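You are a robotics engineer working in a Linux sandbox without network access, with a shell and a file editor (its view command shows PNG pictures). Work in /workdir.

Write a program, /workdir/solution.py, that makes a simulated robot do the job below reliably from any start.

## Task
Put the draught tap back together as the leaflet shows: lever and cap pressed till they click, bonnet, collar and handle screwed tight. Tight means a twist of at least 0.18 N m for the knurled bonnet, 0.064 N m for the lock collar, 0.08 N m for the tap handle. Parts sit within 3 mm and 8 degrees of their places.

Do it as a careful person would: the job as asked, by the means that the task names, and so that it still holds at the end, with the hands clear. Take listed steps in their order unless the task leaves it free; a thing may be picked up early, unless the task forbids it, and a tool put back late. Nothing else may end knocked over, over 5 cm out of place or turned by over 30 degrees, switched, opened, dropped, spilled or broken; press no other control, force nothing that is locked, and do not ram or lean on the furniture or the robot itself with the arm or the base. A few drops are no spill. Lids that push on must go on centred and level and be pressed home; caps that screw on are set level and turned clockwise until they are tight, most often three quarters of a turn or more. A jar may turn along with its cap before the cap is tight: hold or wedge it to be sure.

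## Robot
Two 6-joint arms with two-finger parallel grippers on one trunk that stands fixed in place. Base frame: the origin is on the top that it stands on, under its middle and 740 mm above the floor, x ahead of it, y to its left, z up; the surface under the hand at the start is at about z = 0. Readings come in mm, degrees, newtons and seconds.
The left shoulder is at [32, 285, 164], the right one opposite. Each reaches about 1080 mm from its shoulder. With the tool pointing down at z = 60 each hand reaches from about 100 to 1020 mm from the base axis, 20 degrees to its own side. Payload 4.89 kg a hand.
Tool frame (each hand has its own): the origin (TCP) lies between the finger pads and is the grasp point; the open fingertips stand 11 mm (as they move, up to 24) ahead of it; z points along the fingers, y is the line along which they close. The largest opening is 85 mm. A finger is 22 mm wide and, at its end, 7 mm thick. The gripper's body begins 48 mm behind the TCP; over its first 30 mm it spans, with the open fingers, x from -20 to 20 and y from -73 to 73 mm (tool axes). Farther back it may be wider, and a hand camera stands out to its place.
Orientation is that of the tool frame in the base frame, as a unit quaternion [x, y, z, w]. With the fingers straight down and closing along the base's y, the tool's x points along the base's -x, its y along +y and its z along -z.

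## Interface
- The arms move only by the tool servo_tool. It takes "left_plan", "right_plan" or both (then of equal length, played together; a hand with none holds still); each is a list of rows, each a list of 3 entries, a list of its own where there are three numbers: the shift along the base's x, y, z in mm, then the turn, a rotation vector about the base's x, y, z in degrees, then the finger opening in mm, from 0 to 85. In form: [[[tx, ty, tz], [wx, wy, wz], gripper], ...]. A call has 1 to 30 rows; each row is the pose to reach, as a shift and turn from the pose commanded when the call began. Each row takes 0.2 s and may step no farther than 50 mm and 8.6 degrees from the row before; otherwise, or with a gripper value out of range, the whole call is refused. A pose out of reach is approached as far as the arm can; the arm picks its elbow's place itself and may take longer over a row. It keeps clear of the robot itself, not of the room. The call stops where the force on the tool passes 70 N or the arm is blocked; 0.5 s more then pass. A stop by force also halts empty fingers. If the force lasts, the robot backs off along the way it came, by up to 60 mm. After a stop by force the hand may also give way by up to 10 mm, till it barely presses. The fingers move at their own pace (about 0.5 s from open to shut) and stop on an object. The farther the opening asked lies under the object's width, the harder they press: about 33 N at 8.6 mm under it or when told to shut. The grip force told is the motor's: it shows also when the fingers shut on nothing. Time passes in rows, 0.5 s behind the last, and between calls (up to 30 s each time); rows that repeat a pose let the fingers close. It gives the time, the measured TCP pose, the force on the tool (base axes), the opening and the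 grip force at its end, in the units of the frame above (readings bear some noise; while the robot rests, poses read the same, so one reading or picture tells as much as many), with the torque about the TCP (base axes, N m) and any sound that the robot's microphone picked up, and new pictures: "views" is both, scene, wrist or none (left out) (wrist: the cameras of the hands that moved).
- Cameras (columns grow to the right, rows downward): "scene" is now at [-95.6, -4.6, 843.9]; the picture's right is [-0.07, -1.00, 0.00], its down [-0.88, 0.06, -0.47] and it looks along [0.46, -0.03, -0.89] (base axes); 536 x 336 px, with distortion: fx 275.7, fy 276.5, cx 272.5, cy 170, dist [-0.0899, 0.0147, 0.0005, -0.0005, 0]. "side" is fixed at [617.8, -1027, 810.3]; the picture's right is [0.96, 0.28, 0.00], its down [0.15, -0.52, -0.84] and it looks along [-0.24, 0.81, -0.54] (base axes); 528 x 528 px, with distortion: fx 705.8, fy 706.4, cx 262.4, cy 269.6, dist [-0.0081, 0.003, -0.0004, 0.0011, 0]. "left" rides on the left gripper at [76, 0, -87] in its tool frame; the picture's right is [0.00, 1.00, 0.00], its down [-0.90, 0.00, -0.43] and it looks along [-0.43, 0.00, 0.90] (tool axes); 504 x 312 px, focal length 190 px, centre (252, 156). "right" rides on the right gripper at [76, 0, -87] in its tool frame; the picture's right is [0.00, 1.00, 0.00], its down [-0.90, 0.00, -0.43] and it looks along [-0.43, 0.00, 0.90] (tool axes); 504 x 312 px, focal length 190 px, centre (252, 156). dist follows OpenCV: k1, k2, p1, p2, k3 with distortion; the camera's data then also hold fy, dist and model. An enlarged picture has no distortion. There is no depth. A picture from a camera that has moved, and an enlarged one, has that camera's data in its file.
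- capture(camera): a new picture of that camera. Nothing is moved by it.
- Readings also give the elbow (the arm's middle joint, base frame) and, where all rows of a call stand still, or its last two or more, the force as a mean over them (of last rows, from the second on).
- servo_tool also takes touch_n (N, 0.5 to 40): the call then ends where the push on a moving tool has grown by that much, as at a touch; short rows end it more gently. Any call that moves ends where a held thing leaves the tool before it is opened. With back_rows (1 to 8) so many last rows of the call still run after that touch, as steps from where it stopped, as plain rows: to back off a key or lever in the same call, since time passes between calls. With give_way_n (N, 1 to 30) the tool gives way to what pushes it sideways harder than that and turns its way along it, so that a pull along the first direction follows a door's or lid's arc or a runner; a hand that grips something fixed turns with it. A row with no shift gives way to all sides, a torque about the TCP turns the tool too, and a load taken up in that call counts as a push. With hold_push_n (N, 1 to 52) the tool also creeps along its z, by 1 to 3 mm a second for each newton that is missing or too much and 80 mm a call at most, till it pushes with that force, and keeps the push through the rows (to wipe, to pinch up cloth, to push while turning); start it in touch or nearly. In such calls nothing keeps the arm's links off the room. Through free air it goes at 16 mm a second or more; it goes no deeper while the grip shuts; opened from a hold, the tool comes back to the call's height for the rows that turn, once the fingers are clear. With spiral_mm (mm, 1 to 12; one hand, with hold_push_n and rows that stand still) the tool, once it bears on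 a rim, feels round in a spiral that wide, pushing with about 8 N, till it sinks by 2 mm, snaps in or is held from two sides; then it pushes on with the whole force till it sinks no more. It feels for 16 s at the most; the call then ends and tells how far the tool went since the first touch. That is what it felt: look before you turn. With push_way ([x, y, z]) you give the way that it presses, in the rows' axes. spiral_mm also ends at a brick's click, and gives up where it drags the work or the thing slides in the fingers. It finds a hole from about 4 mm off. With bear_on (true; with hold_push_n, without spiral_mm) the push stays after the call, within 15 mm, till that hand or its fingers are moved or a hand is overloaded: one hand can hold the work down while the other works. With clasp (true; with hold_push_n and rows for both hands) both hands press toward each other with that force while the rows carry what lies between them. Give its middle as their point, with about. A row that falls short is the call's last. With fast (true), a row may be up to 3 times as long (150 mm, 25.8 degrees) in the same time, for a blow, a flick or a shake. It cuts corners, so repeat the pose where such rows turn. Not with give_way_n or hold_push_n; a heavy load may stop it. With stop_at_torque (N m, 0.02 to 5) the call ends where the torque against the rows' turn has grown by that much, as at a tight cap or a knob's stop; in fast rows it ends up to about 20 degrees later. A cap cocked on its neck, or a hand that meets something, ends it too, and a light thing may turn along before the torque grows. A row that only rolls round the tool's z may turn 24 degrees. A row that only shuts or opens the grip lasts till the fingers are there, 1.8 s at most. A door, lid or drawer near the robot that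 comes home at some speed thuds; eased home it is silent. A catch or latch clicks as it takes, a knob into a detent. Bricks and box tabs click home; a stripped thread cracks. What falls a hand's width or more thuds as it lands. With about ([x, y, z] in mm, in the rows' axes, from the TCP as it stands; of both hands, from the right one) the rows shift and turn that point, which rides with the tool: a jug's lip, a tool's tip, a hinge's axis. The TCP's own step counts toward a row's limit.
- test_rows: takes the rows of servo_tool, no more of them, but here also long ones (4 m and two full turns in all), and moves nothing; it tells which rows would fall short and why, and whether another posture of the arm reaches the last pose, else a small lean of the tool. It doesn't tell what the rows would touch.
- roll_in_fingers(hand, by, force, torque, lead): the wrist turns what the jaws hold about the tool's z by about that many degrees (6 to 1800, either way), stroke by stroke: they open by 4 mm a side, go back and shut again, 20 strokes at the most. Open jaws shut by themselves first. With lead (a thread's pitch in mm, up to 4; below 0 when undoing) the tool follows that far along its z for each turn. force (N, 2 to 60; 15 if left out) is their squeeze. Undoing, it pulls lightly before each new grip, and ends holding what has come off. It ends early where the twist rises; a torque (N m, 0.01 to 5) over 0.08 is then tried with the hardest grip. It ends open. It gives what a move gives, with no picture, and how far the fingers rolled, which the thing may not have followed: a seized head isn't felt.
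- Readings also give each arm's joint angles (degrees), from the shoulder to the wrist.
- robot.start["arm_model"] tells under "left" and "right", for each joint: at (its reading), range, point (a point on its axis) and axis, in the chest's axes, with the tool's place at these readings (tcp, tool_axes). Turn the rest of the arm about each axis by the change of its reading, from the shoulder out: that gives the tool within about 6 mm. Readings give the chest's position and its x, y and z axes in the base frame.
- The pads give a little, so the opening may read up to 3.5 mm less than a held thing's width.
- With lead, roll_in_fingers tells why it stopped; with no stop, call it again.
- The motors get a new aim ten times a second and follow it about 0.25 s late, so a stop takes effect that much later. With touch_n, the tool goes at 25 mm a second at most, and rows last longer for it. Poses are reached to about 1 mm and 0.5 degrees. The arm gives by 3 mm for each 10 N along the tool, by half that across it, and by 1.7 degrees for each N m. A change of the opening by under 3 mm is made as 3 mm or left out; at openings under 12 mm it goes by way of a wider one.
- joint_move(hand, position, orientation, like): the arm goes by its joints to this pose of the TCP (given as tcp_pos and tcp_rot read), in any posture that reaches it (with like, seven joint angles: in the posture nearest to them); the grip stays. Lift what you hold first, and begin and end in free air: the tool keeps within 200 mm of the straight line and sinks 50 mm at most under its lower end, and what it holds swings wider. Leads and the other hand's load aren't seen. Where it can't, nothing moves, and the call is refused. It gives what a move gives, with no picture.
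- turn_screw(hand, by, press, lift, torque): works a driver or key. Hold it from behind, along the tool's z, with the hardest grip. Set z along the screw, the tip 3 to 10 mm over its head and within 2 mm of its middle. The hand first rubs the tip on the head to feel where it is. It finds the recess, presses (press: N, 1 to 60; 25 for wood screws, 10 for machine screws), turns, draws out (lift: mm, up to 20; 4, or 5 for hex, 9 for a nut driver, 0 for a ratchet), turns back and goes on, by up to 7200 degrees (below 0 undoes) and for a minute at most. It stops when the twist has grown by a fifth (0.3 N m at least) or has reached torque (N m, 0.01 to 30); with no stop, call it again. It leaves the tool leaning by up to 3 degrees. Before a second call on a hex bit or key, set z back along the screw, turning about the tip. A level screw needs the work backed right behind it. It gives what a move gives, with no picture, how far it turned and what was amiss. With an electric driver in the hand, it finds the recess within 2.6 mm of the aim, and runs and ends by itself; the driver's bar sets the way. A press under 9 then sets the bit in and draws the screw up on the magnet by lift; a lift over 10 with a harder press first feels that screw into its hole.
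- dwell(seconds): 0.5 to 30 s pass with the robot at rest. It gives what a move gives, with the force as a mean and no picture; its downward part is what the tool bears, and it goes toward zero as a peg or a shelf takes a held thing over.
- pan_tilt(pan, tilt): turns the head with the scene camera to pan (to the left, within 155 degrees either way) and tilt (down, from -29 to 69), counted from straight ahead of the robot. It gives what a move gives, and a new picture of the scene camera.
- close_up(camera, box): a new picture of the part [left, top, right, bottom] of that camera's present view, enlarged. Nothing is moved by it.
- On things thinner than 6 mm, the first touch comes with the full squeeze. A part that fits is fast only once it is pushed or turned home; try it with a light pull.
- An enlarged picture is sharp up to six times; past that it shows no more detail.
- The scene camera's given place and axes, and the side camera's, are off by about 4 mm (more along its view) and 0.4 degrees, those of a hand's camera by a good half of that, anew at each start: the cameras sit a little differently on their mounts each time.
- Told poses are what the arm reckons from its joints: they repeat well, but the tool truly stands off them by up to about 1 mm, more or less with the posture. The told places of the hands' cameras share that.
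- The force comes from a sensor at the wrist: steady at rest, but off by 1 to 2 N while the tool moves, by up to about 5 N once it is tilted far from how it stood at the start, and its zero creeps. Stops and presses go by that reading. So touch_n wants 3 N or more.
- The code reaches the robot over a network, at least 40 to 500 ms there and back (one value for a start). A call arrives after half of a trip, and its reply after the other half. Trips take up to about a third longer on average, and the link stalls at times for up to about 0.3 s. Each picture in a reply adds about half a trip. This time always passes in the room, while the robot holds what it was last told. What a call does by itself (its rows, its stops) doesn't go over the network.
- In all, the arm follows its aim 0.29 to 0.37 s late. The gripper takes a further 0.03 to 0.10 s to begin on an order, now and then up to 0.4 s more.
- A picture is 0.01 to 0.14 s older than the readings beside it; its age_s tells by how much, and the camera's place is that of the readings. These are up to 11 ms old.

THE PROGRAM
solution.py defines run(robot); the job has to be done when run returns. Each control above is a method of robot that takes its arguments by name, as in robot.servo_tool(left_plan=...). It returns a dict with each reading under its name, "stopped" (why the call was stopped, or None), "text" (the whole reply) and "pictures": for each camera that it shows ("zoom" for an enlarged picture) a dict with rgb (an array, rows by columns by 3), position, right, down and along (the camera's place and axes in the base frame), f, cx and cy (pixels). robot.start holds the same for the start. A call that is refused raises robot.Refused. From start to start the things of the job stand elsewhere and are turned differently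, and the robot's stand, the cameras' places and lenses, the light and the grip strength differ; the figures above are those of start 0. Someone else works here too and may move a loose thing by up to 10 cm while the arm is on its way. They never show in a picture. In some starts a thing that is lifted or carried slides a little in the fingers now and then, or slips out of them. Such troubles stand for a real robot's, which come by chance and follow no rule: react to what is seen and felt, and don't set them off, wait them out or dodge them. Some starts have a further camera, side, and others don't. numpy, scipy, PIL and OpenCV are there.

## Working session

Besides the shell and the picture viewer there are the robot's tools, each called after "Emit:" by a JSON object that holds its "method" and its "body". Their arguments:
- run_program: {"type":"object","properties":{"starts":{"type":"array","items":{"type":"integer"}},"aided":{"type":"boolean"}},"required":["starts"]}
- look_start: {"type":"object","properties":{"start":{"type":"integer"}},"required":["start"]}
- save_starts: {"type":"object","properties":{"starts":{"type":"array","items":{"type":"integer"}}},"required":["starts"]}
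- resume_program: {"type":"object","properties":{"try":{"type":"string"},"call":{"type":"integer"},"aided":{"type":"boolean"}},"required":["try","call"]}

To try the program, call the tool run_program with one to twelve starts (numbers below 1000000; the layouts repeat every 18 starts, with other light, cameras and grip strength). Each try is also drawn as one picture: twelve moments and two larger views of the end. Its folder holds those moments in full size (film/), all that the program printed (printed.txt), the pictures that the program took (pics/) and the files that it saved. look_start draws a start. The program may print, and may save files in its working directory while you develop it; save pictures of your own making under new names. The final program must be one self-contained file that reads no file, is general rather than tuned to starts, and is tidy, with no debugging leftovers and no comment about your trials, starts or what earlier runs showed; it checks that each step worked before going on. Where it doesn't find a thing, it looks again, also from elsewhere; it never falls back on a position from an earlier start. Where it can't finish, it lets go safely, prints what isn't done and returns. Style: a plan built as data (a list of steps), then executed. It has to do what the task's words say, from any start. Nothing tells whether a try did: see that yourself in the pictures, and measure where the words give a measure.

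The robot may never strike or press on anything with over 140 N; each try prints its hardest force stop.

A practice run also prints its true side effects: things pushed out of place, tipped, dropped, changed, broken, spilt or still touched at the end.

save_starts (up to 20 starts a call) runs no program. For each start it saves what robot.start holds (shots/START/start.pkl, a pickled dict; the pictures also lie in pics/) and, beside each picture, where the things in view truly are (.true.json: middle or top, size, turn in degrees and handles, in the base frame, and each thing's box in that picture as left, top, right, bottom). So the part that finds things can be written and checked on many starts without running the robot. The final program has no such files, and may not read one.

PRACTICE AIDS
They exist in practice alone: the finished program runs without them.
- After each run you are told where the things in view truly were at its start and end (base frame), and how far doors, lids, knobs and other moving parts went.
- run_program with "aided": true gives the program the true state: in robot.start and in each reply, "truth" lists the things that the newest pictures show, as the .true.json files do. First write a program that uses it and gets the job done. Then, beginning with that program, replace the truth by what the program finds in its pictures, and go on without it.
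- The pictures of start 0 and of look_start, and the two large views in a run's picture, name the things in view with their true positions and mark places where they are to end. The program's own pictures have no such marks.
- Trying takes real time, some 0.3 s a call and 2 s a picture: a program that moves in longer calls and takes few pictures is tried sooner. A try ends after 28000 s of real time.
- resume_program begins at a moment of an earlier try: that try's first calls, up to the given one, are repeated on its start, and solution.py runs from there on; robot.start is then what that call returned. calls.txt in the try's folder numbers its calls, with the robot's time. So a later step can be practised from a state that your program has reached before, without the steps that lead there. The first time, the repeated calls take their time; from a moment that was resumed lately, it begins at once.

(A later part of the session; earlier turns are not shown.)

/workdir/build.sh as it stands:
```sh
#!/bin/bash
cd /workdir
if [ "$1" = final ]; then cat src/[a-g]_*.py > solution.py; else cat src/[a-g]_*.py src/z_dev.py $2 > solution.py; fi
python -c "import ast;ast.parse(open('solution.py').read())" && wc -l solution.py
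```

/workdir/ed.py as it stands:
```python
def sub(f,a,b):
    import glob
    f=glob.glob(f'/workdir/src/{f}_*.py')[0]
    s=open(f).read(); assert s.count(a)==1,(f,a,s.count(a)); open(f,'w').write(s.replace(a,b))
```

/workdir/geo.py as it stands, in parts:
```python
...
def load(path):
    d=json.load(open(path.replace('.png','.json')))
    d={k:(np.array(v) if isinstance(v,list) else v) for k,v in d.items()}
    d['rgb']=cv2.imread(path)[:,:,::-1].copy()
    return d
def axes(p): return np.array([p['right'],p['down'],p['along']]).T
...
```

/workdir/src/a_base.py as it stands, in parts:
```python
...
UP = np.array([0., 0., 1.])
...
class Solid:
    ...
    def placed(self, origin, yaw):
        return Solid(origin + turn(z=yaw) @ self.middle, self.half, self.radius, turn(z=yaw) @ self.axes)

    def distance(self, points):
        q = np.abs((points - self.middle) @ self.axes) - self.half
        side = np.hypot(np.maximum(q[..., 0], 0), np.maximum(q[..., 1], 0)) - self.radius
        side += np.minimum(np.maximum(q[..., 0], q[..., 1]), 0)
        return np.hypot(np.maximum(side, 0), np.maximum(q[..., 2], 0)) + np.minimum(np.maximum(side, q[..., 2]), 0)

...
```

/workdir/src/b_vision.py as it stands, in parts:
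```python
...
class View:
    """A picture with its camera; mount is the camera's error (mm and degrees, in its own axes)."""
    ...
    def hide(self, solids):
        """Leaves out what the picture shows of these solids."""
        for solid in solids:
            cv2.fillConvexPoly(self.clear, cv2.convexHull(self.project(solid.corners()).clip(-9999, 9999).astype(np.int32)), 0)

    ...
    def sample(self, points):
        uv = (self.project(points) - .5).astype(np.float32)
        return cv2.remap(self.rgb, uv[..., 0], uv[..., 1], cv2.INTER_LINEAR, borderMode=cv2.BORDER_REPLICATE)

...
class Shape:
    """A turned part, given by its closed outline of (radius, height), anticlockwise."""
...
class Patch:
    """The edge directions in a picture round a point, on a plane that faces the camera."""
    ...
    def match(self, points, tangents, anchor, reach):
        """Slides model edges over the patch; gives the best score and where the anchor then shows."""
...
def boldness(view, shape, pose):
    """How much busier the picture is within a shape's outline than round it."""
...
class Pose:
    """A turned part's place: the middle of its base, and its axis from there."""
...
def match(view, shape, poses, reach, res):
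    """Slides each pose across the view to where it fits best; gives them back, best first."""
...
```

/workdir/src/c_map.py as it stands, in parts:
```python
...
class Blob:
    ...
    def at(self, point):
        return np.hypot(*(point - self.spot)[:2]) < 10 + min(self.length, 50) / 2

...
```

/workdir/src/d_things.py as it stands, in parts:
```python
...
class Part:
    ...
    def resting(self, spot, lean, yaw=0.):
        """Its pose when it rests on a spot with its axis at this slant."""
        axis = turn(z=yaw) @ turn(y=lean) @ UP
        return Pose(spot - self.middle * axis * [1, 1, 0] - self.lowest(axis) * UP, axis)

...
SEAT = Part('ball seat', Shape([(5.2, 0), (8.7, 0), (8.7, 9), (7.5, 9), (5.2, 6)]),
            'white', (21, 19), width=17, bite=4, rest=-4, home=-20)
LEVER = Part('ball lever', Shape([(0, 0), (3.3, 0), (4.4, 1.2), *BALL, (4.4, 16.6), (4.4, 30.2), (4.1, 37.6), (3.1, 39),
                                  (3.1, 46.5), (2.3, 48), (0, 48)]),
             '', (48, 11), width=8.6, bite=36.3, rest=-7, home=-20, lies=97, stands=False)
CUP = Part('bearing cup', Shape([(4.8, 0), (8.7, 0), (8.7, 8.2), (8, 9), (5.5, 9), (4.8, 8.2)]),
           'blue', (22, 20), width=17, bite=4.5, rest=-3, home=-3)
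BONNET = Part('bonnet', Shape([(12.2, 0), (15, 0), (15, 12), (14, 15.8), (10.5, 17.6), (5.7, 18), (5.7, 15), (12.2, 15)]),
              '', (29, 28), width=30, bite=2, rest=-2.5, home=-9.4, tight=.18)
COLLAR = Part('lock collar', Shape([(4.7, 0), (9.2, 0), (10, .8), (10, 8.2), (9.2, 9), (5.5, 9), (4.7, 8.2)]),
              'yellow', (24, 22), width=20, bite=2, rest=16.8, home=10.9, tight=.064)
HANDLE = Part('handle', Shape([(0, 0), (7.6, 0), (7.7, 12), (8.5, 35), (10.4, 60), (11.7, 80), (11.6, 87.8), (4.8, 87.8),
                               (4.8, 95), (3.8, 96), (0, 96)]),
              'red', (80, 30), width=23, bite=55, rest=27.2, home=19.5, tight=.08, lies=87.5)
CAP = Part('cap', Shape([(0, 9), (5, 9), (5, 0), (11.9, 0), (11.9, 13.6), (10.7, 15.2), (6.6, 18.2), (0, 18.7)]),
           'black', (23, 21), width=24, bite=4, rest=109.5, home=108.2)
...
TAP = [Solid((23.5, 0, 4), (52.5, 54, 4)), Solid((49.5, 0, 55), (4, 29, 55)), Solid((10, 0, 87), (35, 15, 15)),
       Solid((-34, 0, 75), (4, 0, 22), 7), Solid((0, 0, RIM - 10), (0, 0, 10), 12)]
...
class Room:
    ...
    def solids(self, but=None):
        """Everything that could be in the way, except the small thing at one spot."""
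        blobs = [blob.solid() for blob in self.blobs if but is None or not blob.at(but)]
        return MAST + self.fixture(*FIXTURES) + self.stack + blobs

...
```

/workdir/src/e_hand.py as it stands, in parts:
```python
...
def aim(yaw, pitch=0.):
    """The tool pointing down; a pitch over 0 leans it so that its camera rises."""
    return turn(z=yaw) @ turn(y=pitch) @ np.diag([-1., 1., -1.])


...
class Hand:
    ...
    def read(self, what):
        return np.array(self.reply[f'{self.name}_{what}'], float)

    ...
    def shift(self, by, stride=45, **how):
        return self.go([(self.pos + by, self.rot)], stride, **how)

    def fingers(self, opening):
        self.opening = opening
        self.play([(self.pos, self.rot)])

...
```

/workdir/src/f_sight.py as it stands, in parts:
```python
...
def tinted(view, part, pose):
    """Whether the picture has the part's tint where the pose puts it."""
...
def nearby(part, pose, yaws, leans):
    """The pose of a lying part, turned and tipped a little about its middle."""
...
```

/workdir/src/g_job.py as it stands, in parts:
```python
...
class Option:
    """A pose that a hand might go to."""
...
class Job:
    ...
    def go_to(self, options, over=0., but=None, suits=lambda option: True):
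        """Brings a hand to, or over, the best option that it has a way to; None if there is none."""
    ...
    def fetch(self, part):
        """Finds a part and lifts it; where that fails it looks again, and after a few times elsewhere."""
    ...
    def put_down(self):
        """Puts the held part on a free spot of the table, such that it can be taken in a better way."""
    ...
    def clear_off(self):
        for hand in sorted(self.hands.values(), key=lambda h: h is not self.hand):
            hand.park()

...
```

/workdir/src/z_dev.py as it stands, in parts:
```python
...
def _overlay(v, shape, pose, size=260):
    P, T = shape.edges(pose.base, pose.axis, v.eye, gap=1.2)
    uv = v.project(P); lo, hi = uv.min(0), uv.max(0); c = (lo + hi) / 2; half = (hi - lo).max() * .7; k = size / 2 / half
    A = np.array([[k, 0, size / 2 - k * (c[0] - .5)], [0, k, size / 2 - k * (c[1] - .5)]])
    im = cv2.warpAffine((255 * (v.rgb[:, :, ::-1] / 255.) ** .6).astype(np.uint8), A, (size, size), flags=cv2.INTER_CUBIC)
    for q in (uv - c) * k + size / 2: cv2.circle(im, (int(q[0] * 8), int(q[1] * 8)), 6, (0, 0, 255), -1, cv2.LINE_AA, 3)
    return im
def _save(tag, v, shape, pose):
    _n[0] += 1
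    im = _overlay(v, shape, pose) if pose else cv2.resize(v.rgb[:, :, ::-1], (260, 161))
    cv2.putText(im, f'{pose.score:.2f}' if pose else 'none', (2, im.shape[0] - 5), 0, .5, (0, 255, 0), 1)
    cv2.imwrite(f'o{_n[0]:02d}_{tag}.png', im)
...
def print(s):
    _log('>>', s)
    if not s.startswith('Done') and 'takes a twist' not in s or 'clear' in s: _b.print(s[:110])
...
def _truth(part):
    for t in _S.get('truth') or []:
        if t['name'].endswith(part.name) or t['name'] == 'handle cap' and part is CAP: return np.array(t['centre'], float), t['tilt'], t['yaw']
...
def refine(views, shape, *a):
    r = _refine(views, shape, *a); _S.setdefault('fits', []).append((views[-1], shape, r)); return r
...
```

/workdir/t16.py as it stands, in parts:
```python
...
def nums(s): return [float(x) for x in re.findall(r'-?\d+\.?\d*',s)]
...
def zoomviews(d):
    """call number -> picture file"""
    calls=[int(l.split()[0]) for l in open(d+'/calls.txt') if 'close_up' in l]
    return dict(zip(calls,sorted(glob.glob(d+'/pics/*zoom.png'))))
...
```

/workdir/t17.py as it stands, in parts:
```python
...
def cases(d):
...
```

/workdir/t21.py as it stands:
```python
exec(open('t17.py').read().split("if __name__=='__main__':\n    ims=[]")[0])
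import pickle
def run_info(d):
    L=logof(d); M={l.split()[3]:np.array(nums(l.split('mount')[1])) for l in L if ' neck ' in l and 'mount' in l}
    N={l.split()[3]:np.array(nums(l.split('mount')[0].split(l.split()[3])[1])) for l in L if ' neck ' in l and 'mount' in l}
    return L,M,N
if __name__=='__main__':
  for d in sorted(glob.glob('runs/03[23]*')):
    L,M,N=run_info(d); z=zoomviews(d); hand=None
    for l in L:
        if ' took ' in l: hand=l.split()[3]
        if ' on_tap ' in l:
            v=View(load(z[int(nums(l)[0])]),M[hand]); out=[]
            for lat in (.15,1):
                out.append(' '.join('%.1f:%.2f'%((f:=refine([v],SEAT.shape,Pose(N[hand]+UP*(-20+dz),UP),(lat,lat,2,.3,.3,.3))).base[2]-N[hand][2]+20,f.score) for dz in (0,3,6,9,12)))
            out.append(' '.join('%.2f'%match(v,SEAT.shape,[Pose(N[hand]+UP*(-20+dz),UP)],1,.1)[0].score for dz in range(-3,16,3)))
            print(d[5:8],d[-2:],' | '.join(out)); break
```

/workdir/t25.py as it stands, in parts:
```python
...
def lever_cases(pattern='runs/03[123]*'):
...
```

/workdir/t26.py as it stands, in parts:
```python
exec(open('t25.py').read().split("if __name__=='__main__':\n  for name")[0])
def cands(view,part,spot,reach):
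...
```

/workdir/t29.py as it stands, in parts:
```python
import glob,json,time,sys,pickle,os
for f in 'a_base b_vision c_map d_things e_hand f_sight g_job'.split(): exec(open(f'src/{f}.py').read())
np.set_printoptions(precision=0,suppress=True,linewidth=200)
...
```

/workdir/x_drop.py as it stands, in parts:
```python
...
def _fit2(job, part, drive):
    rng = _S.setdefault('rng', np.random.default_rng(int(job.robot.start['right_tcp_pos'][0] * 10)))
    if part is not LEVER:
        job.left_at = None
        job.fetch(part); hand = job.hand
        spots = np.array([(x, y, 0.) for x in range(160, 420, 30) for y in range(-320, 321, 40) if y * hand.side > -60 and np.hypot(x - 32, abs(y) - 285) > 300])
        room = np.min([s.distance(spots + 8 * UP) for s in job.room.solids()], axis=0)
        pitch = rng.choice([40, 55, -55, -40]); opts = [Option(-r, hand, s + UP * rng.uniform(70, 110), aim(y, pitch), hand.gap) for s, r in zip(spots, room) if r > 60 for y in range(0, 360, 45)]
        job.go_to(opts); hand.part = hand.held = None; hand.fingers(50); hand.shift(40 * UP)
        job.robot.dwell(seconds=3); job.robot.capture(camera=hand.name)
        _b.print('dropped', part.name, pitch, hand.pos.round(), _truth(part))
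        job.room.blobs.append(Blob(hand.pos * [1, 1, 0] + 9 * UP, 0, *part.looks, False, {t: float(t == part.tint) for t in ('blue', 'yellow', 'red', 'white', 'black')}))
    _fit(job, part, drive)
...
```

View /workdir/v/a.png

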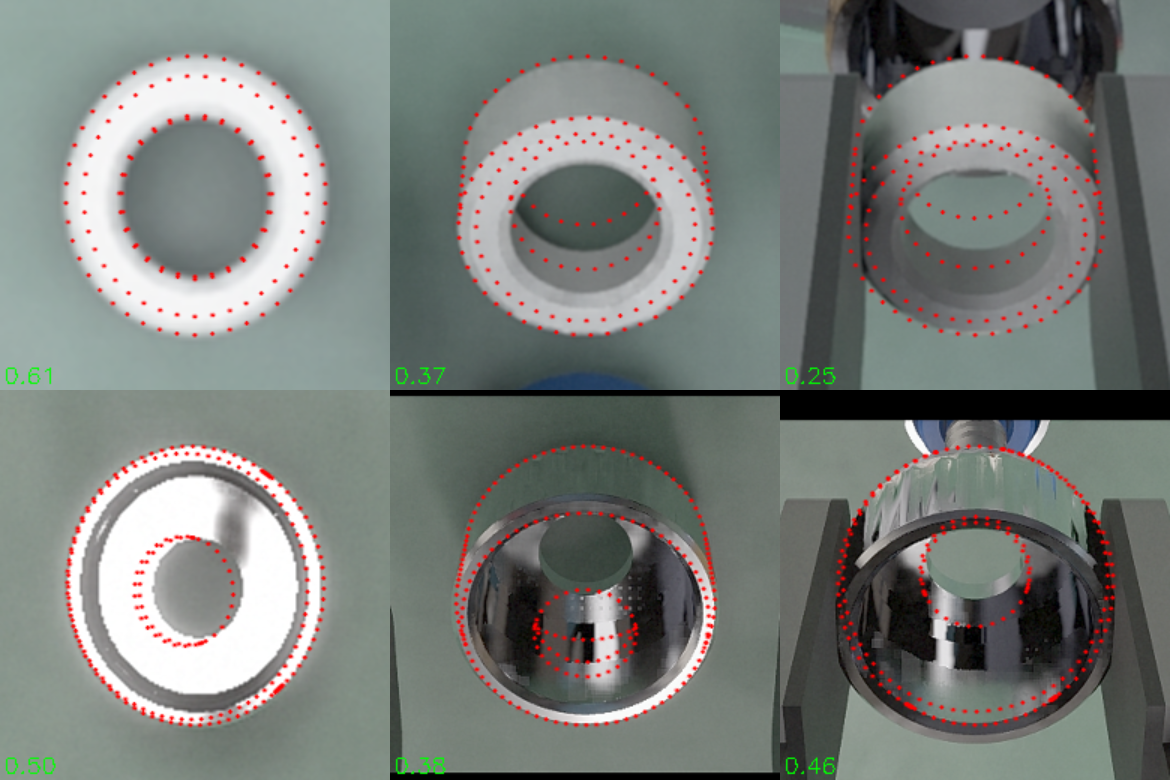

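```bash
cd /workdir && cat > x_flip.py <<'EOF'

import pickle as _pk
_pd = pin_down
def pin_down(first, second, part, pose, room):
    r = _pd(first, second, part, pose, room)
    _S.setdefault('cases', []).append((first.pic, second.pic, _S['job'].hand.mount, part.name, pose.base, pose.axis, room.level, _truth(part)))
    _pk.dump(_S['cases'], open('cases.pkl', 'wb'))
    return r
def _fit2(job, part, drive):
    _S['job'] = job
    rng = _S.setdefault('rng', np.random.default_rng(int(job.robot.start['right_tcp_pos'][0] * 10)))
    if part in (LEVER, HANDLE): return
    out = []
    try:
      for k in range(4):
        job.left_at = None if k == 0 else out[-1][0] * [1, 1, 0]
        job.fetch(part); hand = job.hand
        if k == 3 or k and out[-1][1] > 170: job.put_down(); break
        spots = np.array([(x, y, 0.) for x in range(160, 420, 30) for y in range(-320, 321, 40) if y * hand.side > -60 and np.hypot(x - 32, abs(y) - 285) > 300])
        room = np.min([s.distance(spots + 8 * UP) for s in job.room.solids()], axis=0)
        pitch = rng.choice([55, -55]); opts = [Option(-r, hand, s + UP * rng.uniform(70, 100), aim(y, pitch), hand.gap) for s, r in zip(spots, room) if r > 60 for y in range(0, 360, 45)]
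        job.go_to(opts); hand.part = hand.held = None; hand.fingers(50); hand.shift(40 * UP)
        job.robot.dwell(seconds=3); job.clear_off(); job.robot.capture(camera='scene')
        if not _truth(part): job.robot.capture(camera=hand.name)
        if not _truth(part): break
        out.append(_truth(part))
    except Mishap as m: _b.print(m)
    _b.print(part.name, [o[1] for o in out])
Job.fit = _fit2
EOF
./build.sh dev x_flip.py
```

```text
1461 solution.py
```

Emit:
{"method": "run_program", "body": {"starts": [72,74,77,85,87], "aided": true}}

```text
start 72: the program ran to its end; ended at 645 s after 325 calls; force stops 0; side effects: none; picture: runs/040_start72/film.png
truly, at the start (base frame, mm): bearing cup middle [277.0, -256.0, 5.0], turned -168.0 degrees; ball lever middle [352.0, -132.0, 6.0], turned -60.0 degrees; knurled bonnet middle [400.0, 40.0, 9.0], turned -94.0 degrees; lock collar middle [475.0, 87.0, 5.0], turned -102.0 degrees; tap handle middle [525.0, -262.0, 58.0], turned -52.0 degrees; handle cap middle [157.0, -164.0, 10.0], turned -43.0 degrees; tap leaflet middle [618.0, 80.0, 133.0], turned -95.0 degrees; drying board middle [503.0, -235.0, 14.0], turned -52.0 degrees
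truly, at the end (base frame, mm): bearing cup middle [380.0, -280.0, 5.0], turned -122.0 degrees; ball lever middle [352.0, -132.0, 6.0], turned -60.0 degrees; knurled bonnet middle [180.0, -37.0, 9.0], turned 85.0 degrees; lock collar middle [419.0, 321.0, 5.0], turned -34.0 degrees; tap handle middle [525.0, -262.0, 58.0], turned -52.0 degrees; handle cap middle [221.0, -117.0, 10.0], turned 151.0 degrees; drying board middle [503.0, -235.0, 14.0], turned -52.0 degrees
ball seat: the ball seat is no longer as it was seen; looking again
ball seat [180]
bearing cup [0, 0, 0]
bonnet [180]
lock collar [180]
cap [177]
Done: move the hands clear.

start 74: the program ran to its end; ended at 664 s after 395 calls; force stops 0; side effects: none; picture: runs/040_start74/film.png
truly, at the start (base frame, mm): ball seat middle [141.0, -116.0, 5.0], turned -34.0 degrees; bearing cup middle [262.0, -139.0, 5.0], turned -28.0 degrees; ball lever middle [204.0, -158.0, 6.0], turned -53.0 degrees; knurled bonnet middle [208.0, 43.0, 9.0], turned 18.0 degrees; lock collar middle [468.0, 68.0, 5.0], turned 57.0 degrees; tap handle middle [397.0, -290.0, 58.0], turned -102.0 degrees; handle cap middle [476.0, -39.0, 10.0], turned 35.0 degrees; tap leaflet middle [623.0, -149.0, 133.0], turned -87.0 degrees; drying board middle [404.0, -256.0, 14.0], turned -102.0 degrees
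truly, at the end (base frame, mm): ball seat middle [375.0, 281.0, 8.0], turned -180.0 degrees; bearing cup middle [141.0, -80.0, 5.0], turned 55.0 degrees; ball lever middle [204.0, -158.0, 6.0], turned -53.0 degrees; knurled bonnet middle [268.0, -137.0, 9.0], turned -62.0 degrees; lock collar middle [181.0, 41.0, 5.0], turned 148.0 degrees; tap handle middle [397.0, -290.0, 58.0], turned -102.0 degrees; handle cap middle [311.0, -157.0, 10.0], turned -21.0 degrees; drying board middle [404.0, -256.0, 14.0], turned -102.0 degrees; tap leaflet middle [623.0, -149.0, 133.0], turned -87.0 degrees
ball seat [90, 180]
bearing cup [180]
it slipped out of the fingers
bonnet [90, 0, 180]
lock collar [0, 180]
the cap cannot be found within reach
cap [180]
Done: move the hands clear.

start 77: the program ran to its end; ended at 296 s after 204 calls; force stops 0; side effects: none; picture: runs/040_start77/film.png
truly, at the start (base frame, mm): ball seat middle [342.0, -112.0, 5.0], turned 93.0 degrees; bearing cup middle [297.0, -204.0, 5.0], turned -170.0 degrees; ball lever middle [245.0, -306.0, 6.0], turned -94.0 degrees; knurled bonnet middle [422.0, 303.0, 9.0], turned 134.0 degrees; lock collar middle [339.0, 351.0, 5.0], turned 175.0 degrees; tap handle middle [438.0, -173.0, 58.0], turned -86.0 degrees; handle cap middle [181.0, -59.0, 10.0], turned -97.0 degrees; tap leaflet middle [593.0, -17.0, 133.0], turned -89.0 degrees; drying board middle [436.0, -138.0, 14.0], turned -86.0 degrees
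truly, at the end (base frame, mm): 
ball seat: the ball seat is no longer as it was seen; looking again
ball seat [0, 180]
bearing cup []
bonnet []
lock collar []
cap []
Done: move the hands clear.

start 85: the program ran to its end; ended at 475 s after 277 calls; force stops 0; side effects: none; picture: runs/040_start85/film.png
truly, at the start (base frame, mm): ball seat middle [274.0, 151.0, 5.0], turned -59.0 degrees; bearing cup middle [256.0, -269.0, 5.0], turned -82.0 degrees; ball lever middle [151.0, -98.0, 6.0], turned -92.0 degrees; knurled bonnet middle [404.0, -3.0, 9.0], turned -70.0 degrees; lock collar middle [397.0, 198.0, 5.0], turned -31.0 degrees; tap handle middle [376.0, -262.0, 58.0], turned -77.0 degrees; handle cap middle [322.0, 84.0, 10.0], turned 0.0 degrees; tap leaflet middle [566.0, 79.0, 133.0], turned -98.0 degrees; drying board middle [368.0, -228.0, 14.0], turned -77.0 degrees
truly, at the end (base frame, mm): 
ball seat: the ball seat is no longer as it was seen; looking again
ball seat [0, 180]
it slipped out of the fingers
bearing cup []
bonnet [0, 180]
lock collar [0, 180]
cap []
Done: move the hands clear.

start 87: the program ran to its end; ended at 609 s after 376 calls; force stops 0; side effects: none; picture: runs/040_start87/film.png
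truly, at the start (base frame, mm): ball seat middle [370.0, 54.0, 5.0], turned -28.0 degrees; bearing cup middle [243.0, 68.0, 5.0], turned -21.0 degrees; ball lever middle [222.0, 132.0, 6.0], turned -152.0 degrees; knurled bonnet middle [47.0, 97.0, 9.0], turned -170.0 degrees; lock collar middle [372.0, 168.0, 5.0], turned 64.0 degrees; tap handle middle [291.0, -250.0, 58.0], turned -82.0 degrees; handle cap middle [140.0, -44.0, 10.0], turned -99.0 degrees; tap leaflet middle [537.0, 62.0, 133.0], turned -93.0 degrees
truly, at the end (base frame, mm): ball seat middle [459.0, -320.0, 5.0], turned 153.0 degrees; bearing cup middle [243.0, 64.0, 5.0], turned -18.0 degrees; ball lever middle [222.0, 132.0, 6.0], turned -152.0 degrees; knurled bonnet middle [376.0, 277.0, 9.0], turned 136.0 degrees; lock collar middle [340.0, 161.0, 5.0], turned -41.0 degrees; tap handle middle [291.0, -250.0, 58.0], turned -82.0 degrees; handle cap middle [368.0, 4.0, 10.0], turned 64.0 degrees
ball seat [0, 180]
it slipped out of the fingers
bearing cup []
bonnet [180]
lock collar [90, 180]
the cap cannot be found within reach
cap [0, 180]
Done: move the hands clear.
```

```bash
cd /workdir && cat > t30.py <<'EOF'
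import glob,json,time,sys,pickle,os
for f in 'a_base b_vision c_map d_things e_hand f_sight g_job'.split(): exec(open(f'src/{f}.py').read())
exec(open('src/z_dev.py').read().split('def _save')[0])
P={p.name:p for p in (SEAT,CUP,BONNET,COLLAR,CAP,HANDLE,LEVER)}
def allcases(pattern='runs/04[0-9]*'):
    C=[]
    for f in sorted(glob.glob(pattern+'/cases.pkl')):
        for a,b,m,n,base,axis,level,t in pickle.load(open(f,'rb')):
            if t: C.append((f[5:8]+f[14:16],View(a,m),View(b,m),P[n],Pose(base,axis),level,t))
    return C
if __name__=='__main__':
    rows={}
    for name,a,b,part,pose,level,t in allcases():
        if t[1]>170 and len(rows.setdefault(part.name,[]))<4:
            p=part.resting(np.r_[t[0][:2],level],180); p=match(b,part.shape,[p],4,.15)[0]; p=refine([b],part.shape,p,(1,1,.05,.02,.02,2))
            im=_overlay(b,part.shape,p,300); cv2.putText(im,'%.2f'%p.score,(2,290),0,.5,(0,255,0)); rows[part.name].append(im)
    cv2.imwrite('v/a.png',np.vstack([np.hstack((r+[0*r[0]]*4)[:4]) for r in rows.values()])); print({k:len(v) for k,v in rows.items()})
EOF
python t30.py
```

```text
{'ball seat': 4, 'bonnet': 4, 'lock collar': 4, 'cap': 1, 'bearing cup': 1}
```

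View /workdir/v/a.png

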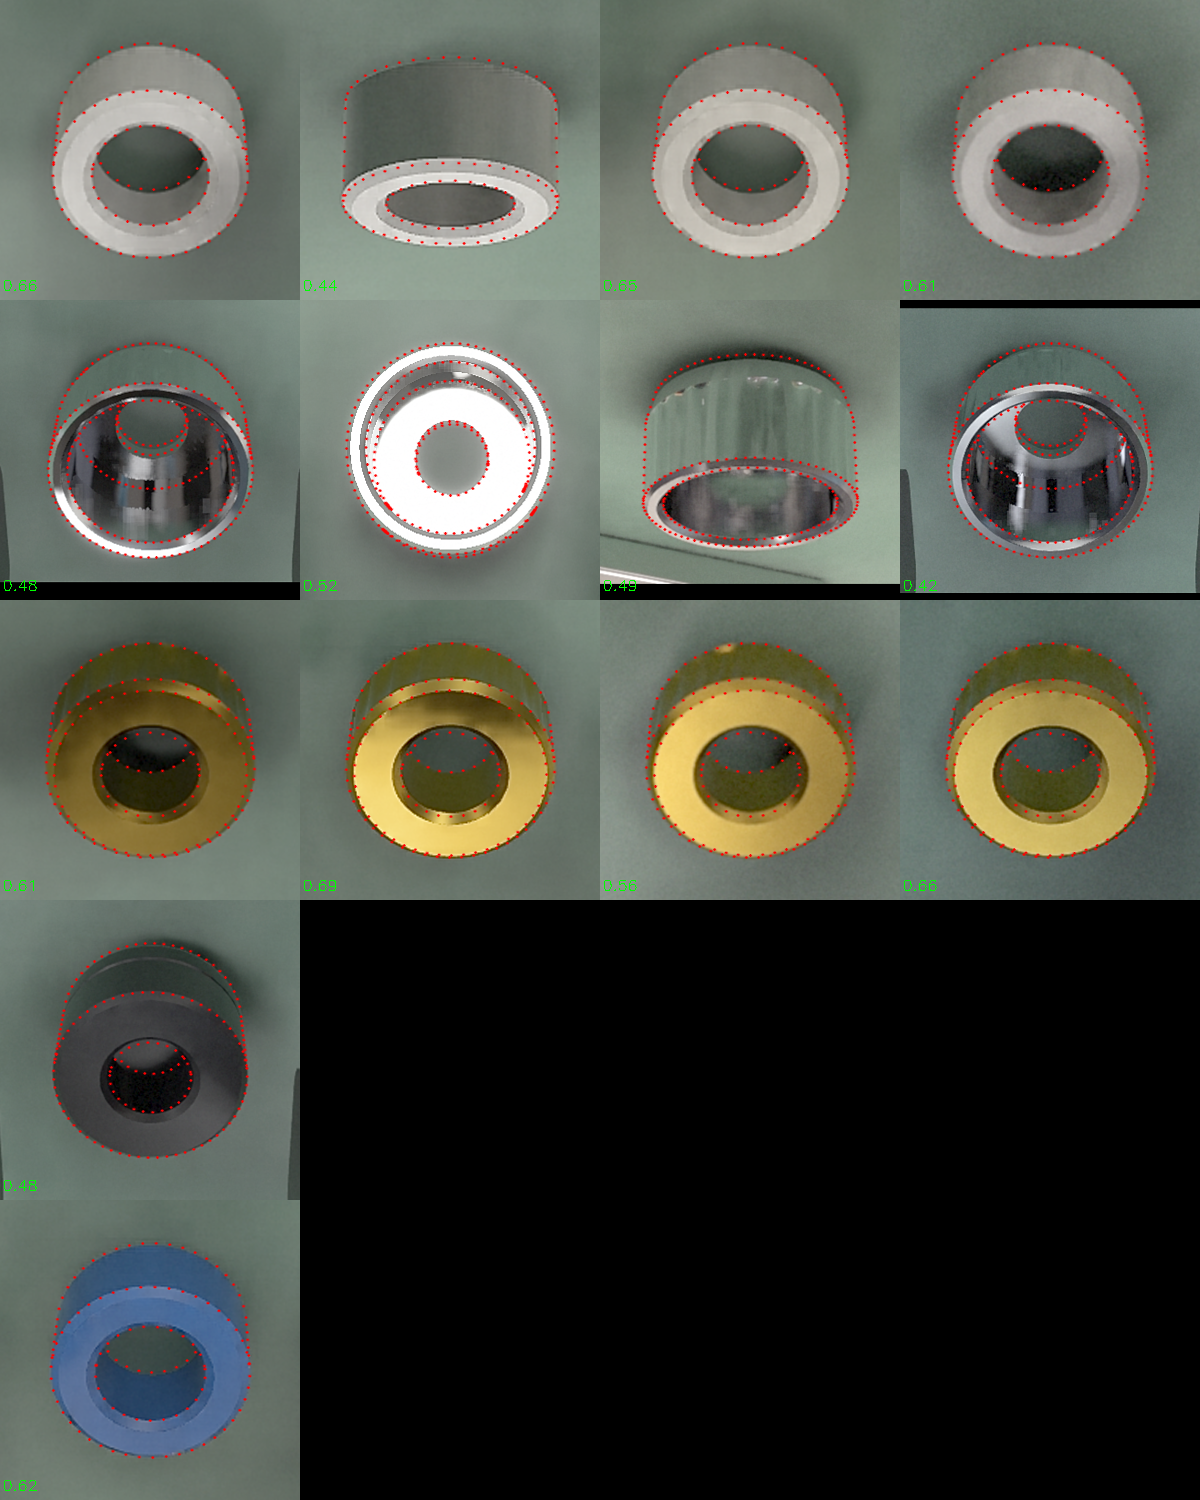

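```bash
cd /workdir && cat > t31.py <<'EOF'
exec(open('t30.py').read().split("if __name__")[0])
rows={}
for name,a,b,part,pose,level,t in allcases():
    if part not in (CUP,COLLAR) or 20<t[1]<170: continue
    k=(part.name,t[1]>90)
    if len(rows.setdefault(k,[]))<2:
      for v in (a,b):
        p=part.resting(np.r_[t[0][:2],level],0); p=match(v,part.shape,[p],4,.15)[0]
        pt=Patch(v,p.at(4.5),13,.09); ticks=np.arange(-pt.n,pt.n+1)*pt.res
        r=v.axes[:,0]; d=np.cross(pt.normal,r)*-1
        im=v.sample(pt.centre+np.stack(np.meshgrid(ticks,ticks),-1)@np.array([r,d])).astype(float)
        im=np.clip((im-np.percentile(im,1))/(np.percentile(im,99.5)-np.percentile(im,1)),0,1)*255
        im=im[:,:,::-1].astype(np.uint8).copy(); cv2.putText(im,f'{name} {t[1]}',(2,12),0,.5,(0,255,0)); rows[k].append(im)
    
R=[np.hstack(rows[(n,False)]+rows[(n,True)]) for n in (CUP.name,COLLAR.name)]
cv2.imwrite('v/a.png',np.vstack(R))
EOF
python t31.py
```

```text
(no output)
```

View /workdir/v/a.png

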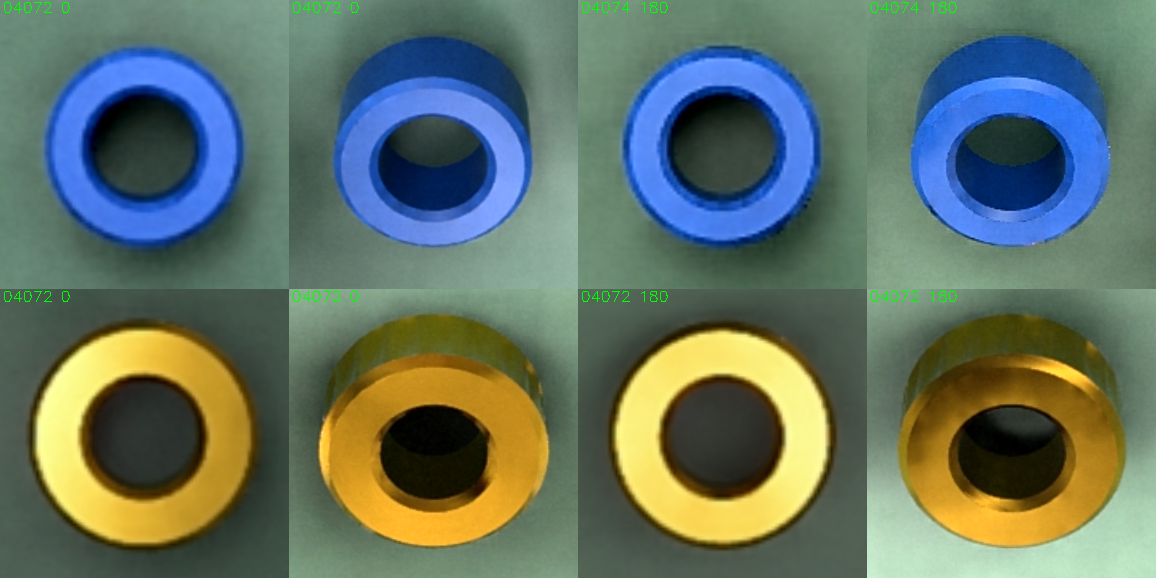

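```bash
cd /workdir && cat > t32.py <<'EOF'
exec(open('t30.py').read().split("if __name__")[0])
C=allcases()
def sc(part,shape,lean):
    out=[]
    for name,a,b,p,pose,level,t in C:
        if p is part and abs(t[1]-lean)<10:
          for v in (a,b):
            q=part.resting(np.r_[t[0][:2],level],lean); q=match(v,shape,[q],4,.15)[0]; out.append(refine([v],shape,q,(1,1,.5,.02,.02,2)).score)
    return np.mean(out)
print('seat',[(r,d,round(sc(SEAT,Shape([(r,0),(8.7,0),(8.7,9),(7.5,9),(5.2,6),(5.2,d)]),180),2)) for r in (5.8,6.1,6.4) for d in (.7,1,1.3)])
for r,c,d,o in [(12.6,13.5,14,15),(12.3,13.5,14,15),(12.9,13.5,14,15),(12.6,13.2,14,15),(12.6,13.8,14,15),(12.6,13.5,13,15),(12.6,13.5,12,15),(12.6,13.5,15,15),(12.6,13.5,14,14.7)]:
    s=Shape([(c,0),(o,0),(15,12),(14,15.8),(10.5,17.6),(5.7,18),(5.7,d),(r,d),(r,c-r)])
    print('bonnet',r,c,d,o,round(sc(BONNET,s,180),3),round(sc(BONNET,s,0),3))
for r,o in [(5.9,11.9),(6.2,11.9),(6.5,11.9),(6.2,11.1),(6.2,10.7)]:
    s=Shape([(0,9),(5,9),(5,r-5),(r,0),(o,0),*([(11.9,11.9-o)] if o<11.8 else []),(11.9,13.6),(10.7,15.2),(6.6,18.2),(0,18.7)])
    print('cap',r,o,round(sc(CAP,s,180),3),round(sc(CAP,s,0),3))
EOF
python t32.py; grep -h "pick_out cap" runs/040_start74/log.txt runs/040_start87/log.txt | cut -c1-130 | head -20; grep "pick_out bonnet\|put down" runs/039_start59/log.txt | tail -8 | cut -c1-130
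```

```text
seat [(5.8, 0.7, np.float64(0.52)), (5.8, 1, np.float64(0.5)), (5.8, 1.3, np.float64(0.51)), (6.1, 0.7, np.float64(0.53)), (6.1, 1, np.float64(0.51)), (6.1, 1.3, np.float64(0.5)), (6.4, 0.7, np.float64(0.47)), (6.4, 1, np.float64(0.45)), (6.4, 1.3, np.float64(0.46))]
bonnet 12.6 13.5 14 15 0.475 0.484
bonnet 12.3 13.5 14 15 0.451 0.485
bonnet 12.9 13.5 14 15 0.499 0.481
bonnet 12.6 13.2 14 15 0.52 0.484
bonnet 12.6 13.8 14 15 0.383 0.478
bonnet 12.6 13.5 13 15 0.473 0.483
bonnet 12.6 13.5 12 15 0.475 0.484
bonnet 12.6 13.5 15 15 0.463 0.501
bonnet 12.6 13.5 14 14.7 0.496 0.484
cap 5.9 11.9 0.502 0.604
cap 6.2 11.9 0.487 0.604
cap 6.5 11.9 0.45 0.604
cap 6.2 11.1 0.547 0.611
cap 6.2 10.7 0.396 0.603
[283 t494] pick_out cap [477.1  -38.22  -1.1 ] 28 mid [475.57 -38.63   7.61] slant 0.3 yaw 29 score 0.72
[304 t530] pick_out cap [ 311.  -157.    -1.1] 28 None
[310 t538] pick_out cap [ 404.18 -256.03    8.9 ] 62 None
[316 t546] pick_out cap [347.68 -30.03   6.9 ] 62 None
[335 t576] pick_out cap [ 269.87 -132.83   -1.1 ] 28 None
[226 t372] pick_out cap [137.98 -45.11   0.1 ] 28 mid [140.18 -44.14   7.81] slant 1.3 yaw -92 score 0.76
[246 t408] pick_out cap [369.   42.    0.1] 28 mid [368.76  41.43   7.41] slant 0.4 yaw -92 score 0.72
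[266 t441] pick_out cap [368.    4.    0.1] 28 None
[275 t457] pick_out cap [ 285.25 -217.8    10.1 ] 62 None
[281 t465] pick_out cap [248.75 -30.21   8.1 ] 62 None
[293 t482] pick_out cap [385.22 285.09   0.1 ] 28 None
[299 t491] pick_out cap [452.9  578.18   0.1 ] 28 None
[350 t576] pick_out cap [381.49 270.18   0.1 ] 28 None
[255 t404] put down [211.6 105.3  59.1]
[258 t408] pick_out bonnet [219.95 119.64   0.3 ] 28 None
[261 t411] pick_out bonnet [340.06 199.94   0.3 ] 28 None
[267 t418] pick_out bonnet [339.9  348.66   0.3 ] 28 None
[279 t438] pick_out bonnet [ 437.32 -140.15   10.3 ] 62 None
[285 t445] pick_out bonnet [348.82  19.85   8.3 ] 62 None
[297 t461] pick_out bonnet [230.15 123.08   0.3 ] 28 None
[311 t482] pick_out bonnet [180.49 -56.89   0.3 ] 28 None
```

```bash
cd /workdir && python - <<'EOF'
from ed import sub
sub('d', "Shape([(5.2, 0), (8.7, 0), (8.7, 9), (7.5, 9), (5.2, 6)])", "Shape([(6, 0), (8.7, 0), (8.7, 9), (7.5, 9), (5.2, 6), (5.2, .8)])")
sub('d', "Shape([(4.8, 0), (8.7, 0), (8.7, 8.2), (8, 9), (5.5, 9), (4.8, 8.2)])", "washer(4.8, 8.7)")
sub('d', "Shape([(4.7, 0), (9.2, 0), (10, .8), (10, 8.2), (9.2, 9), (5.5, 9), (4.7, 8.2)])", "washer(4.7, 10)")
sub('d', "Shape([(12.2, 0), (15, 0), (15, 12), (14, 15.8), (10.5, 17.6), (5.7, 18), (5.7, 15), (12.2, 15)])", "Shape([(13.2, 0), (15, 0), (15, 12), (14, 15.8), (10.5, 17.6), (5.7, 18), (5.7, 14.7), (12.4, 14.7),\n                               (12.4, .8)])")
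sub('d', "Shape([(0, 9), (5, 9), (5, 0), (11.9, 0), (11.9, 13.6), (10.7, 15.2), (6.6, 18.2), (0, 18.7)])", "Shape([(0, 9), (5.1, 9), (5.1, .8), (5.9, 0), (11.1, 0), (11.9, .8), (11.9, 13.6), (10.7, 15.2), (6.6, 18.2),\n                         (0, 18.7)])")
sub('d', "BALL_AT, BALL_RADIUS = 11.6", '''def washer(bore, radius):
    """A ring that is the same either way up."""
    return Shape([(bore + .8, 0), (radius - .8, 0), (radius, .8), (radius, 8.2), (radius - .8, 9), (bore + .8, 9), (bore, 8.2),
                  (bore, .8)])


BALL_AT, BALL_RADIUS = 11.6''')
EOF
cat > t33.py <<'EOF'
exec(open('t21.py').read().split("if __name__=='__main__':\n  for d")[0])
exec(open('t30.py').read().split("if __name__")[0])
def cands(view,part,spot,reach):
    out=[]
    for poses in [[part.resting(spot, 0)],[part.resting(spot, 180)],[part.resting(spot, part.lies, yaw) for yaw in range(0, 360, 9)]]:
        o=[]
        for rough in match(view, part.shape, poses, reach, .7)[:3]:
            close = match(view, part.shape, nearby(part, rough, (-4, -2, 0, 2, 4), (0,16,-16)), 3, .25)[0]
            f=refine([view], part.shape, close, (2, 2, 4, 1, 1, 3))
            o.append((close.score,f.score,boldness(view,part.shape,close),tinted(view,part,f),np.linalg.norm((f.at(part.middle)-spot)[:2])))
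        out.append('%.2f %.2f %.2f %d d%2.0f'%max(o))
    return ' | '.join(out)
if __name__=='__main__':
  for d,call,part,spot in [('040_start74',304,CAP,(311,-157,-1)),('040_start87',266,CAP,(368,4,0)),('039_start59',258,BONNET,(223,118,0)),('039_start59',297,BONNET,(223,118,0))]:
    L,M,N=run_info('runs/'+d); z=zoomviews('runs/'+d); pic=load(z[max(k for k in z if k<=call)]); v=View(pic,M['left' if pic['position'][1]>0 else 'right'])
    print(d,part.name,cands(v,part,np.array(spot,float),28))
  seen={}
  for name,a,b,part,pose,level,t in allcases():
    k=(part.name,round(t[1]/90)); seen[k]=seen.get(k,0)+1
    if seen[k]<=(3 if k[1] else 2): print(name,part.name[-6:],t[1],cands(a,part,np.r_[t[0][:2],level],28))
EOF
python t33.py | sort -k2,3 -s
```

```text
04072 bonnet 0 0.57 0.42 0.31 1 d 1 | 0.38 0.19 0.29 1 d 1 | 0.26 0.20 -0.08 1 d29
04074 bonnet 0 0.62 0.53 0.34 1 d 1 | 0.38 0.24 0.32 1 d 2 | 0.27 0.17 0.22 1 d 3
039_start59 bonnet 0.17 0.18 0.25 1 d 4 | 0.16 0.17 0.30 1 d 3 | 0.36 0.38 0.38 1 d 1
039_start59 bonnet 0.18 0.17 0.31 1 d 3 | 0.18 0.15 0.31 1 d 1 | 0.28 0.27 0.37 1 d 2
04072 bonnet 180 0.63 0.19 0.28 1 d 1 | 0.72 0.46 0.32 1 d 0 | 0.29 0.21 0.15 1 d 2
04074 bonnet 180 0.56 0.33 0.32 1 d 1 | 0.70 0.50 0.37 1 d 1 | 0.32 0.27 0.19 1 d 3
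04085 bonnet 180 0.55 0.23 0.24 1 d 1 | 0.72 0.42 0.30 1 d 0 | 0.30 0.22 0.10 1 d 3
04074 bonnet 90 0.22 0.19 0.35 1 d 2 | 0.25 0.22 0.38 1 d 3 | 0.46 0.46 0.43 1 d 1
04072 cap 0 0.77 0.71 0.22 1 d 0 | 0.48 0.22 0.25 1 d 1 | 0.26 0.21 0.23 1 d 1
04074 cap 0 0.77 0.68 0.17 1 d 1 | 0.51 0.36 0.20 1 d 1 | 0.29 0.21 0.21 1 d 2
040_start74 cap 0.74 0.55 0.17 0 d 1 | 0.74 0.71 0.20 0 d 1 | 0.29 0.27 0.20 1 d 1
040_start87 cap 0.74 0.70 0.15 0 d 3 | 0.67 0.51 0.17 0 d 4 | 0.29 0.28 0.17 0 d 5
04072 cap 180 0.72 0.50 0.16 1 d 0 | 0.76 0.69 0.18 1 d 0 | 0.30 0.23 0.18 1 d 7
04072 collar 0 0.79 0.69 0.32 1 d 3 | 0.79 0.68 0.32 1 d 3 | 0.17 0.12 -0.03 0 d15
04074 collar 0 0.82 0.74 0.34 1 d 1 | 0.82 0.73 0.34 1 d 1 | 0.18 0.13 -0.03 0 d15
04072 collar 180 0.80 0.73 0.29 1 d 1 | 0.80 0.72 0.29 1 d 1 | 0.17 0.11 -0.00 0 d14
04074 collar 180 0.83 0.73 0.36 1 d 1 | 0.84 0.72 0.36 1 d 1 | 0.19 0.13 -0.03 0 d13
04085 collar 180 0.76 0.57 0.29 1 d 0 | 0.76 0.58 0.29 1 d 0 | 0.14 0.14 -0.03 0 d14
04087 collar 90 0.23 0.23 0.32 1 d 1 | 0.23 0.22 0.32 1 d 1 | 0.54 0.52 0.44 1 d 1
04072 l seat 0 0.79 0.68 0.29 1 d 1 | 0.71 0.54 0.29 1 d 1 | 0.26 0.23 0.27 1 d 2
04072 l seat 180 0.71 0.59 0.29 1 d 1 | 0.79 0.60 0.29 1 d 1 | 0.29 0.25 0.25 1 d 3
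04074 l seat 0 0.80 0.75 0.26 1 d 1 | 0.70 0.56 0.26 1 d 1 | 0.24 0.21 0.20 1 d 4
04074 l seat 90 0.27 0.17 0.23 1 d 1 | 0.28 0.17 0.24 1 d 1 | 0.61 0.62 0.26 1 d 1
04074 l seat 180 0.70 0.57 0.26 1 d 1 | 0.80 0.73 0.26 1 d 1 | 0.18 0.17 -0.03 0 d14
04077 l seat 180 0.71 0.57 0.34 1 d 1 | 0.80 0.61 0.34 1 d 1 | 0.34 0.22 0.18 0 d33
04072 ng cup 0 0.70 0.62 0.29 1 d 1 | 0.70 0.63 0.29 1 d 1 | 0.17 0.13 -0.03 0 d14
04072 ng cup 0 0.71 0.62 0.28 1 d 1 | 0.71 0.63 0.28 1 d 1 | 0.15 0.12 -0.01 0 d12
04074 ng cup 180 0.72 0.69 0.30 1 d 1 | 0.72 0.69 0.30 1 d 1 | 0.16 0.13 -0.05 0 d14
```

```bash
cd /workdir && cat > t34.py <<'EOF'
exec(open('t30.py').read().split("if __name__")[0])
R={}
for name,a,b,part,pose,level,t in allcases():
    if part in (CUP,COLLAR) or 20<t[1]<160: continue
    s=[]
    for lean in (0,180):
        q=match(b,part.shape,[part.resting(np.r_[t[0][:2],level],lean)],4,.15)[0]
        s.append((q.score,refine([b],part.shape,q,(1,1,.05,.02,.02,2)).score))
    R.setdefault((part.name,t[1]>90),[]).append(np.subtract(*s))
for k,v in sorted(R.items()): print(k,'close',np.array(v)[:,0],'fine',np.array(v)[:,1])
EOF
python t34.py
cat > t26.py <<'EOF'
exec(open('t25.py').read().split("if __name__=='__main__':\n  for name")[0])
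def cands(view,part,spot,reach):
    on_end = [part.resting(spot, lean) for lean in (0, 180)]
    lying = [part.resting(spot, part.lies, yaw) for yaw in range(0, 360, 9)]
    out=[]
    for poses in (on_end, lying) if part.stands else (lying,):
        o=[]
        for rough in match(view, part.shape, poses, reach, .7)[:3]:
            close = match(view, part.shape, nearby(part, rough, (-4, -2, 0, 2, 4), (0,16,-16)), 3, .25)[0]
            f=refine([view], part.shape, close, (2, 2, 4, 1, 1, 3))
            o.append((close.score,f.score,boldness(view,part.shape,close),tinted(view,part,f)))
        out.append(max(o,key=lambda r:r[0]+2*r[2]+r[3]))
        if out[-1][0]>.5 and poses is on_end: break
    return out
R={}
for name,v,spot,reach,at in lever_cases('runs/03[1238]*'): R.setdefault(('lever',at is not None),[]).append((*cands(v,LEVER,spot,reach)[0],name))
for d in sorted(glob.glob('runs/03[238]*')):
    L,M,N=run_info(d)
    for f,v,part,spot,reach,res in cases(d):
        if part is LEVER: continue
        v.hide([x.placed(N['right']*[1,1,0],0) for x in TAP[1:]])
        true=res!='None' and nums(res)[3]<10
        c=[(*r,d[5:8]+d[-3:]+str(spot.round())) for r in cands(v,part,spot,reach)]
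        R.setdefault((part.name,true),[]).extend(c[:1] if true else c)
pickle.dump(R,open('v/R.pkl','wb'))
for k,x in sorted(R.items()):
    x=sorted([r for r in x if r[3] or k[1]],key=lambda r:(r[0]+2*r[2])*(1 if k[1] else -1))
    print(k,len(x),' | '.join('%.2f (%.2f %.2f %.2f) %s'%(r[0]+2*r[2],*r[:3],r[4] if not k[1] else '') for r in x[:3]))
EOF
time python t26.py
```

```text
('ball seat', False) close [0.27 0.26 0.   0.25 0.28 0.   0.24 0.31 0.22 0.2 ] fine [0.26 0.22 0.   0.28 0.25 0.   0.21 0.24 0.21 0.29]
('ball seat', True) close [-0.24 -0.11 -0.25 -0.27 -0.23] fine [-0.12 -0.04 -0.15 -0.1  -0.16]
('bonnet', False) close [0.32 0.24 0.26 0.21 0.21 0.3 ] fine [0.3  0.27 0.26 0.21 0.2  0.24]
('bonnet', True) close [-0.15 -0.11 -0.12 -0.12] fine [-0.18 -0.25 -0.14 -0.15]
('cap', False) close [0.19 0.22 0.21 0.21] fine [0.29 0.26 0.21 0.2 ]
('cap', True) close [-0.16] fine [-0.1]
('ball seat', False) 15 0.58 (0.25 0.15 0.16) 033t47[299.  70.   7.] | 0.56 (0.22 0.08 0.17) 038t47[299.  70.   7.] | 0.55 (0.61 0.72 -0.03) 038t47[299.  70.   7.]
('ball seat', True) 30 1.13 (0.76 0.54 0.19)  | 1.27 (0.78 0.61 0.25)  | 1.27 (0.78 0.62 0.24) 
('bearing cup', False) 0 
('bearing cup', True) 20 1.16 (0.64 0.64 0.26)  | 1.18 (0.67 0.55 0.25)  | 1.22 (0.65 0.41 0.28) 
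('bonnet', False) 16 1.00 (0.46 0.27 0.27) 038t46[140.  80.  -0.] | 0.77 (0.31 0.17 0.23) 038t46[140.  80.  -0.] | 0.46 (0.43 0.38 0.02) 033t42[ -34. -546.   -1.]
('bonnet', True) 24 1.10 (0.52 0.31 0.29)  | 1.13 (0.53 0.35 0.30)  | 1.15 (0.53 0.37 0.31) 
('cap', True) 17 1.12 (0.76 0.72 0.18)  | 1.13 (0.76 0.69 0.19)  | 1.13 (0.74 0.68 0.20) 
('handle', True) 16 1.24 (0.69 0.43 0.27)  | 1.24 (0.69 0.43 0.28)  | 1.25 (0.67 0.44 0.29) 
('lever', False) 31 1.13 (0.36 0.46 0.38) 038t43 | 0.74 (0.23 0.15 0.25) 032t37 | 0.67 (0.36 0.24 0.16) 033t41
('lever', True) 49 0.92 (0.30 0.35 0.31)  | 0.94 (0.26 0.17 0.34)  | 0.95 (0.28 0.36 0.34) 
('lock collar', False) 0 
('lock collar', True) 19 1.26 (0.76 0.66 0.25)  | 1.35 (0.78 0.69 0.28)  | 1.35 (0.79 0.66 0.28) 
real	1m31.330s
user	1m29.742s
sys	0m1.740s
```

```bash
cd /workdir && grep -n "bonnet\|put down\|scan" runs/038_start46/log.txt | head -20 | cut -c1-140; grep -n "lever\|put down\|scan" runs/038_start43/log.txt | head -12 | cut -c1-140
```

```text
20:[94 t167] put down [140.3 -73.9  54.6]
44:[150 t275] pick_out bonnet [ 75.67 231.83  -0.5 ] 28 mid [ 75.9  229.31   8.44] slant 0.5 yaw 74 score 0.47
46:[153 t279] >> bonnet: the bonnet is no longer as it was seen; looking again
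47:[156 t282] pick_out bonnet [ 75.9  229.31  -0.5 ] 28 None
48:[159 t286] scan [ 75.67 231.83   9.  ] 6
49:[162 t292] pick_out bonnet [144.66 222.36  -0.5 ] 28 mid [142.99 223.83   6.47] slant 1.2 yaw 176 score 0.42
52:[174 t316] put down [139.8  79.4  56.4]
53:[178 t323] pick_out bonnet [139.8   80.13  -0.5 ] 28 mid [140.    79.75   7.7 ] slant 1.7 yaw 93 score 0.44
56:[185 t335] >> bonnet: it slipped out of the fingers; trying again
57:[188 t338] pick_out bonnet [140.1  79.5  -0.5] 28 None
58:[188 t338] scan [112.72 374.08   9.  ] 5
59:[191 t342] scan [140.1  79.5   0. ] 6
60:[194 t346] pick_out bonnet [127.35  82.56  -0.5 ] 28 mid [128.86  80.98   6.94] slant 2.0 yaw 88 score 0.42
76:[253 t480] >> bonnet: it takes a twist of 0.23 N m
78:[258 t485] >> Done: screw on the bonnet.
82:[273 t512] put down [144.2  72.8  57.4]
17:[85 t132] pick_out ball lever [ 178.46 -118.1    -0.3 ] 28 mid [ 175.42 -118.8     4.95] slant 96.9 yaw -169 score 0.43
21:[95 t151] >> ball lever: it slipped out of the fingers; trying again
22:[98 t155] pick_out ball lever [145.8 -82.4  -0.3] 28 mid [ 135.56 -100.72    4.9 ] slant 97.2 yaw -24 score 0.41
33:[119 t194] >> Done: press in the ball lever.
```

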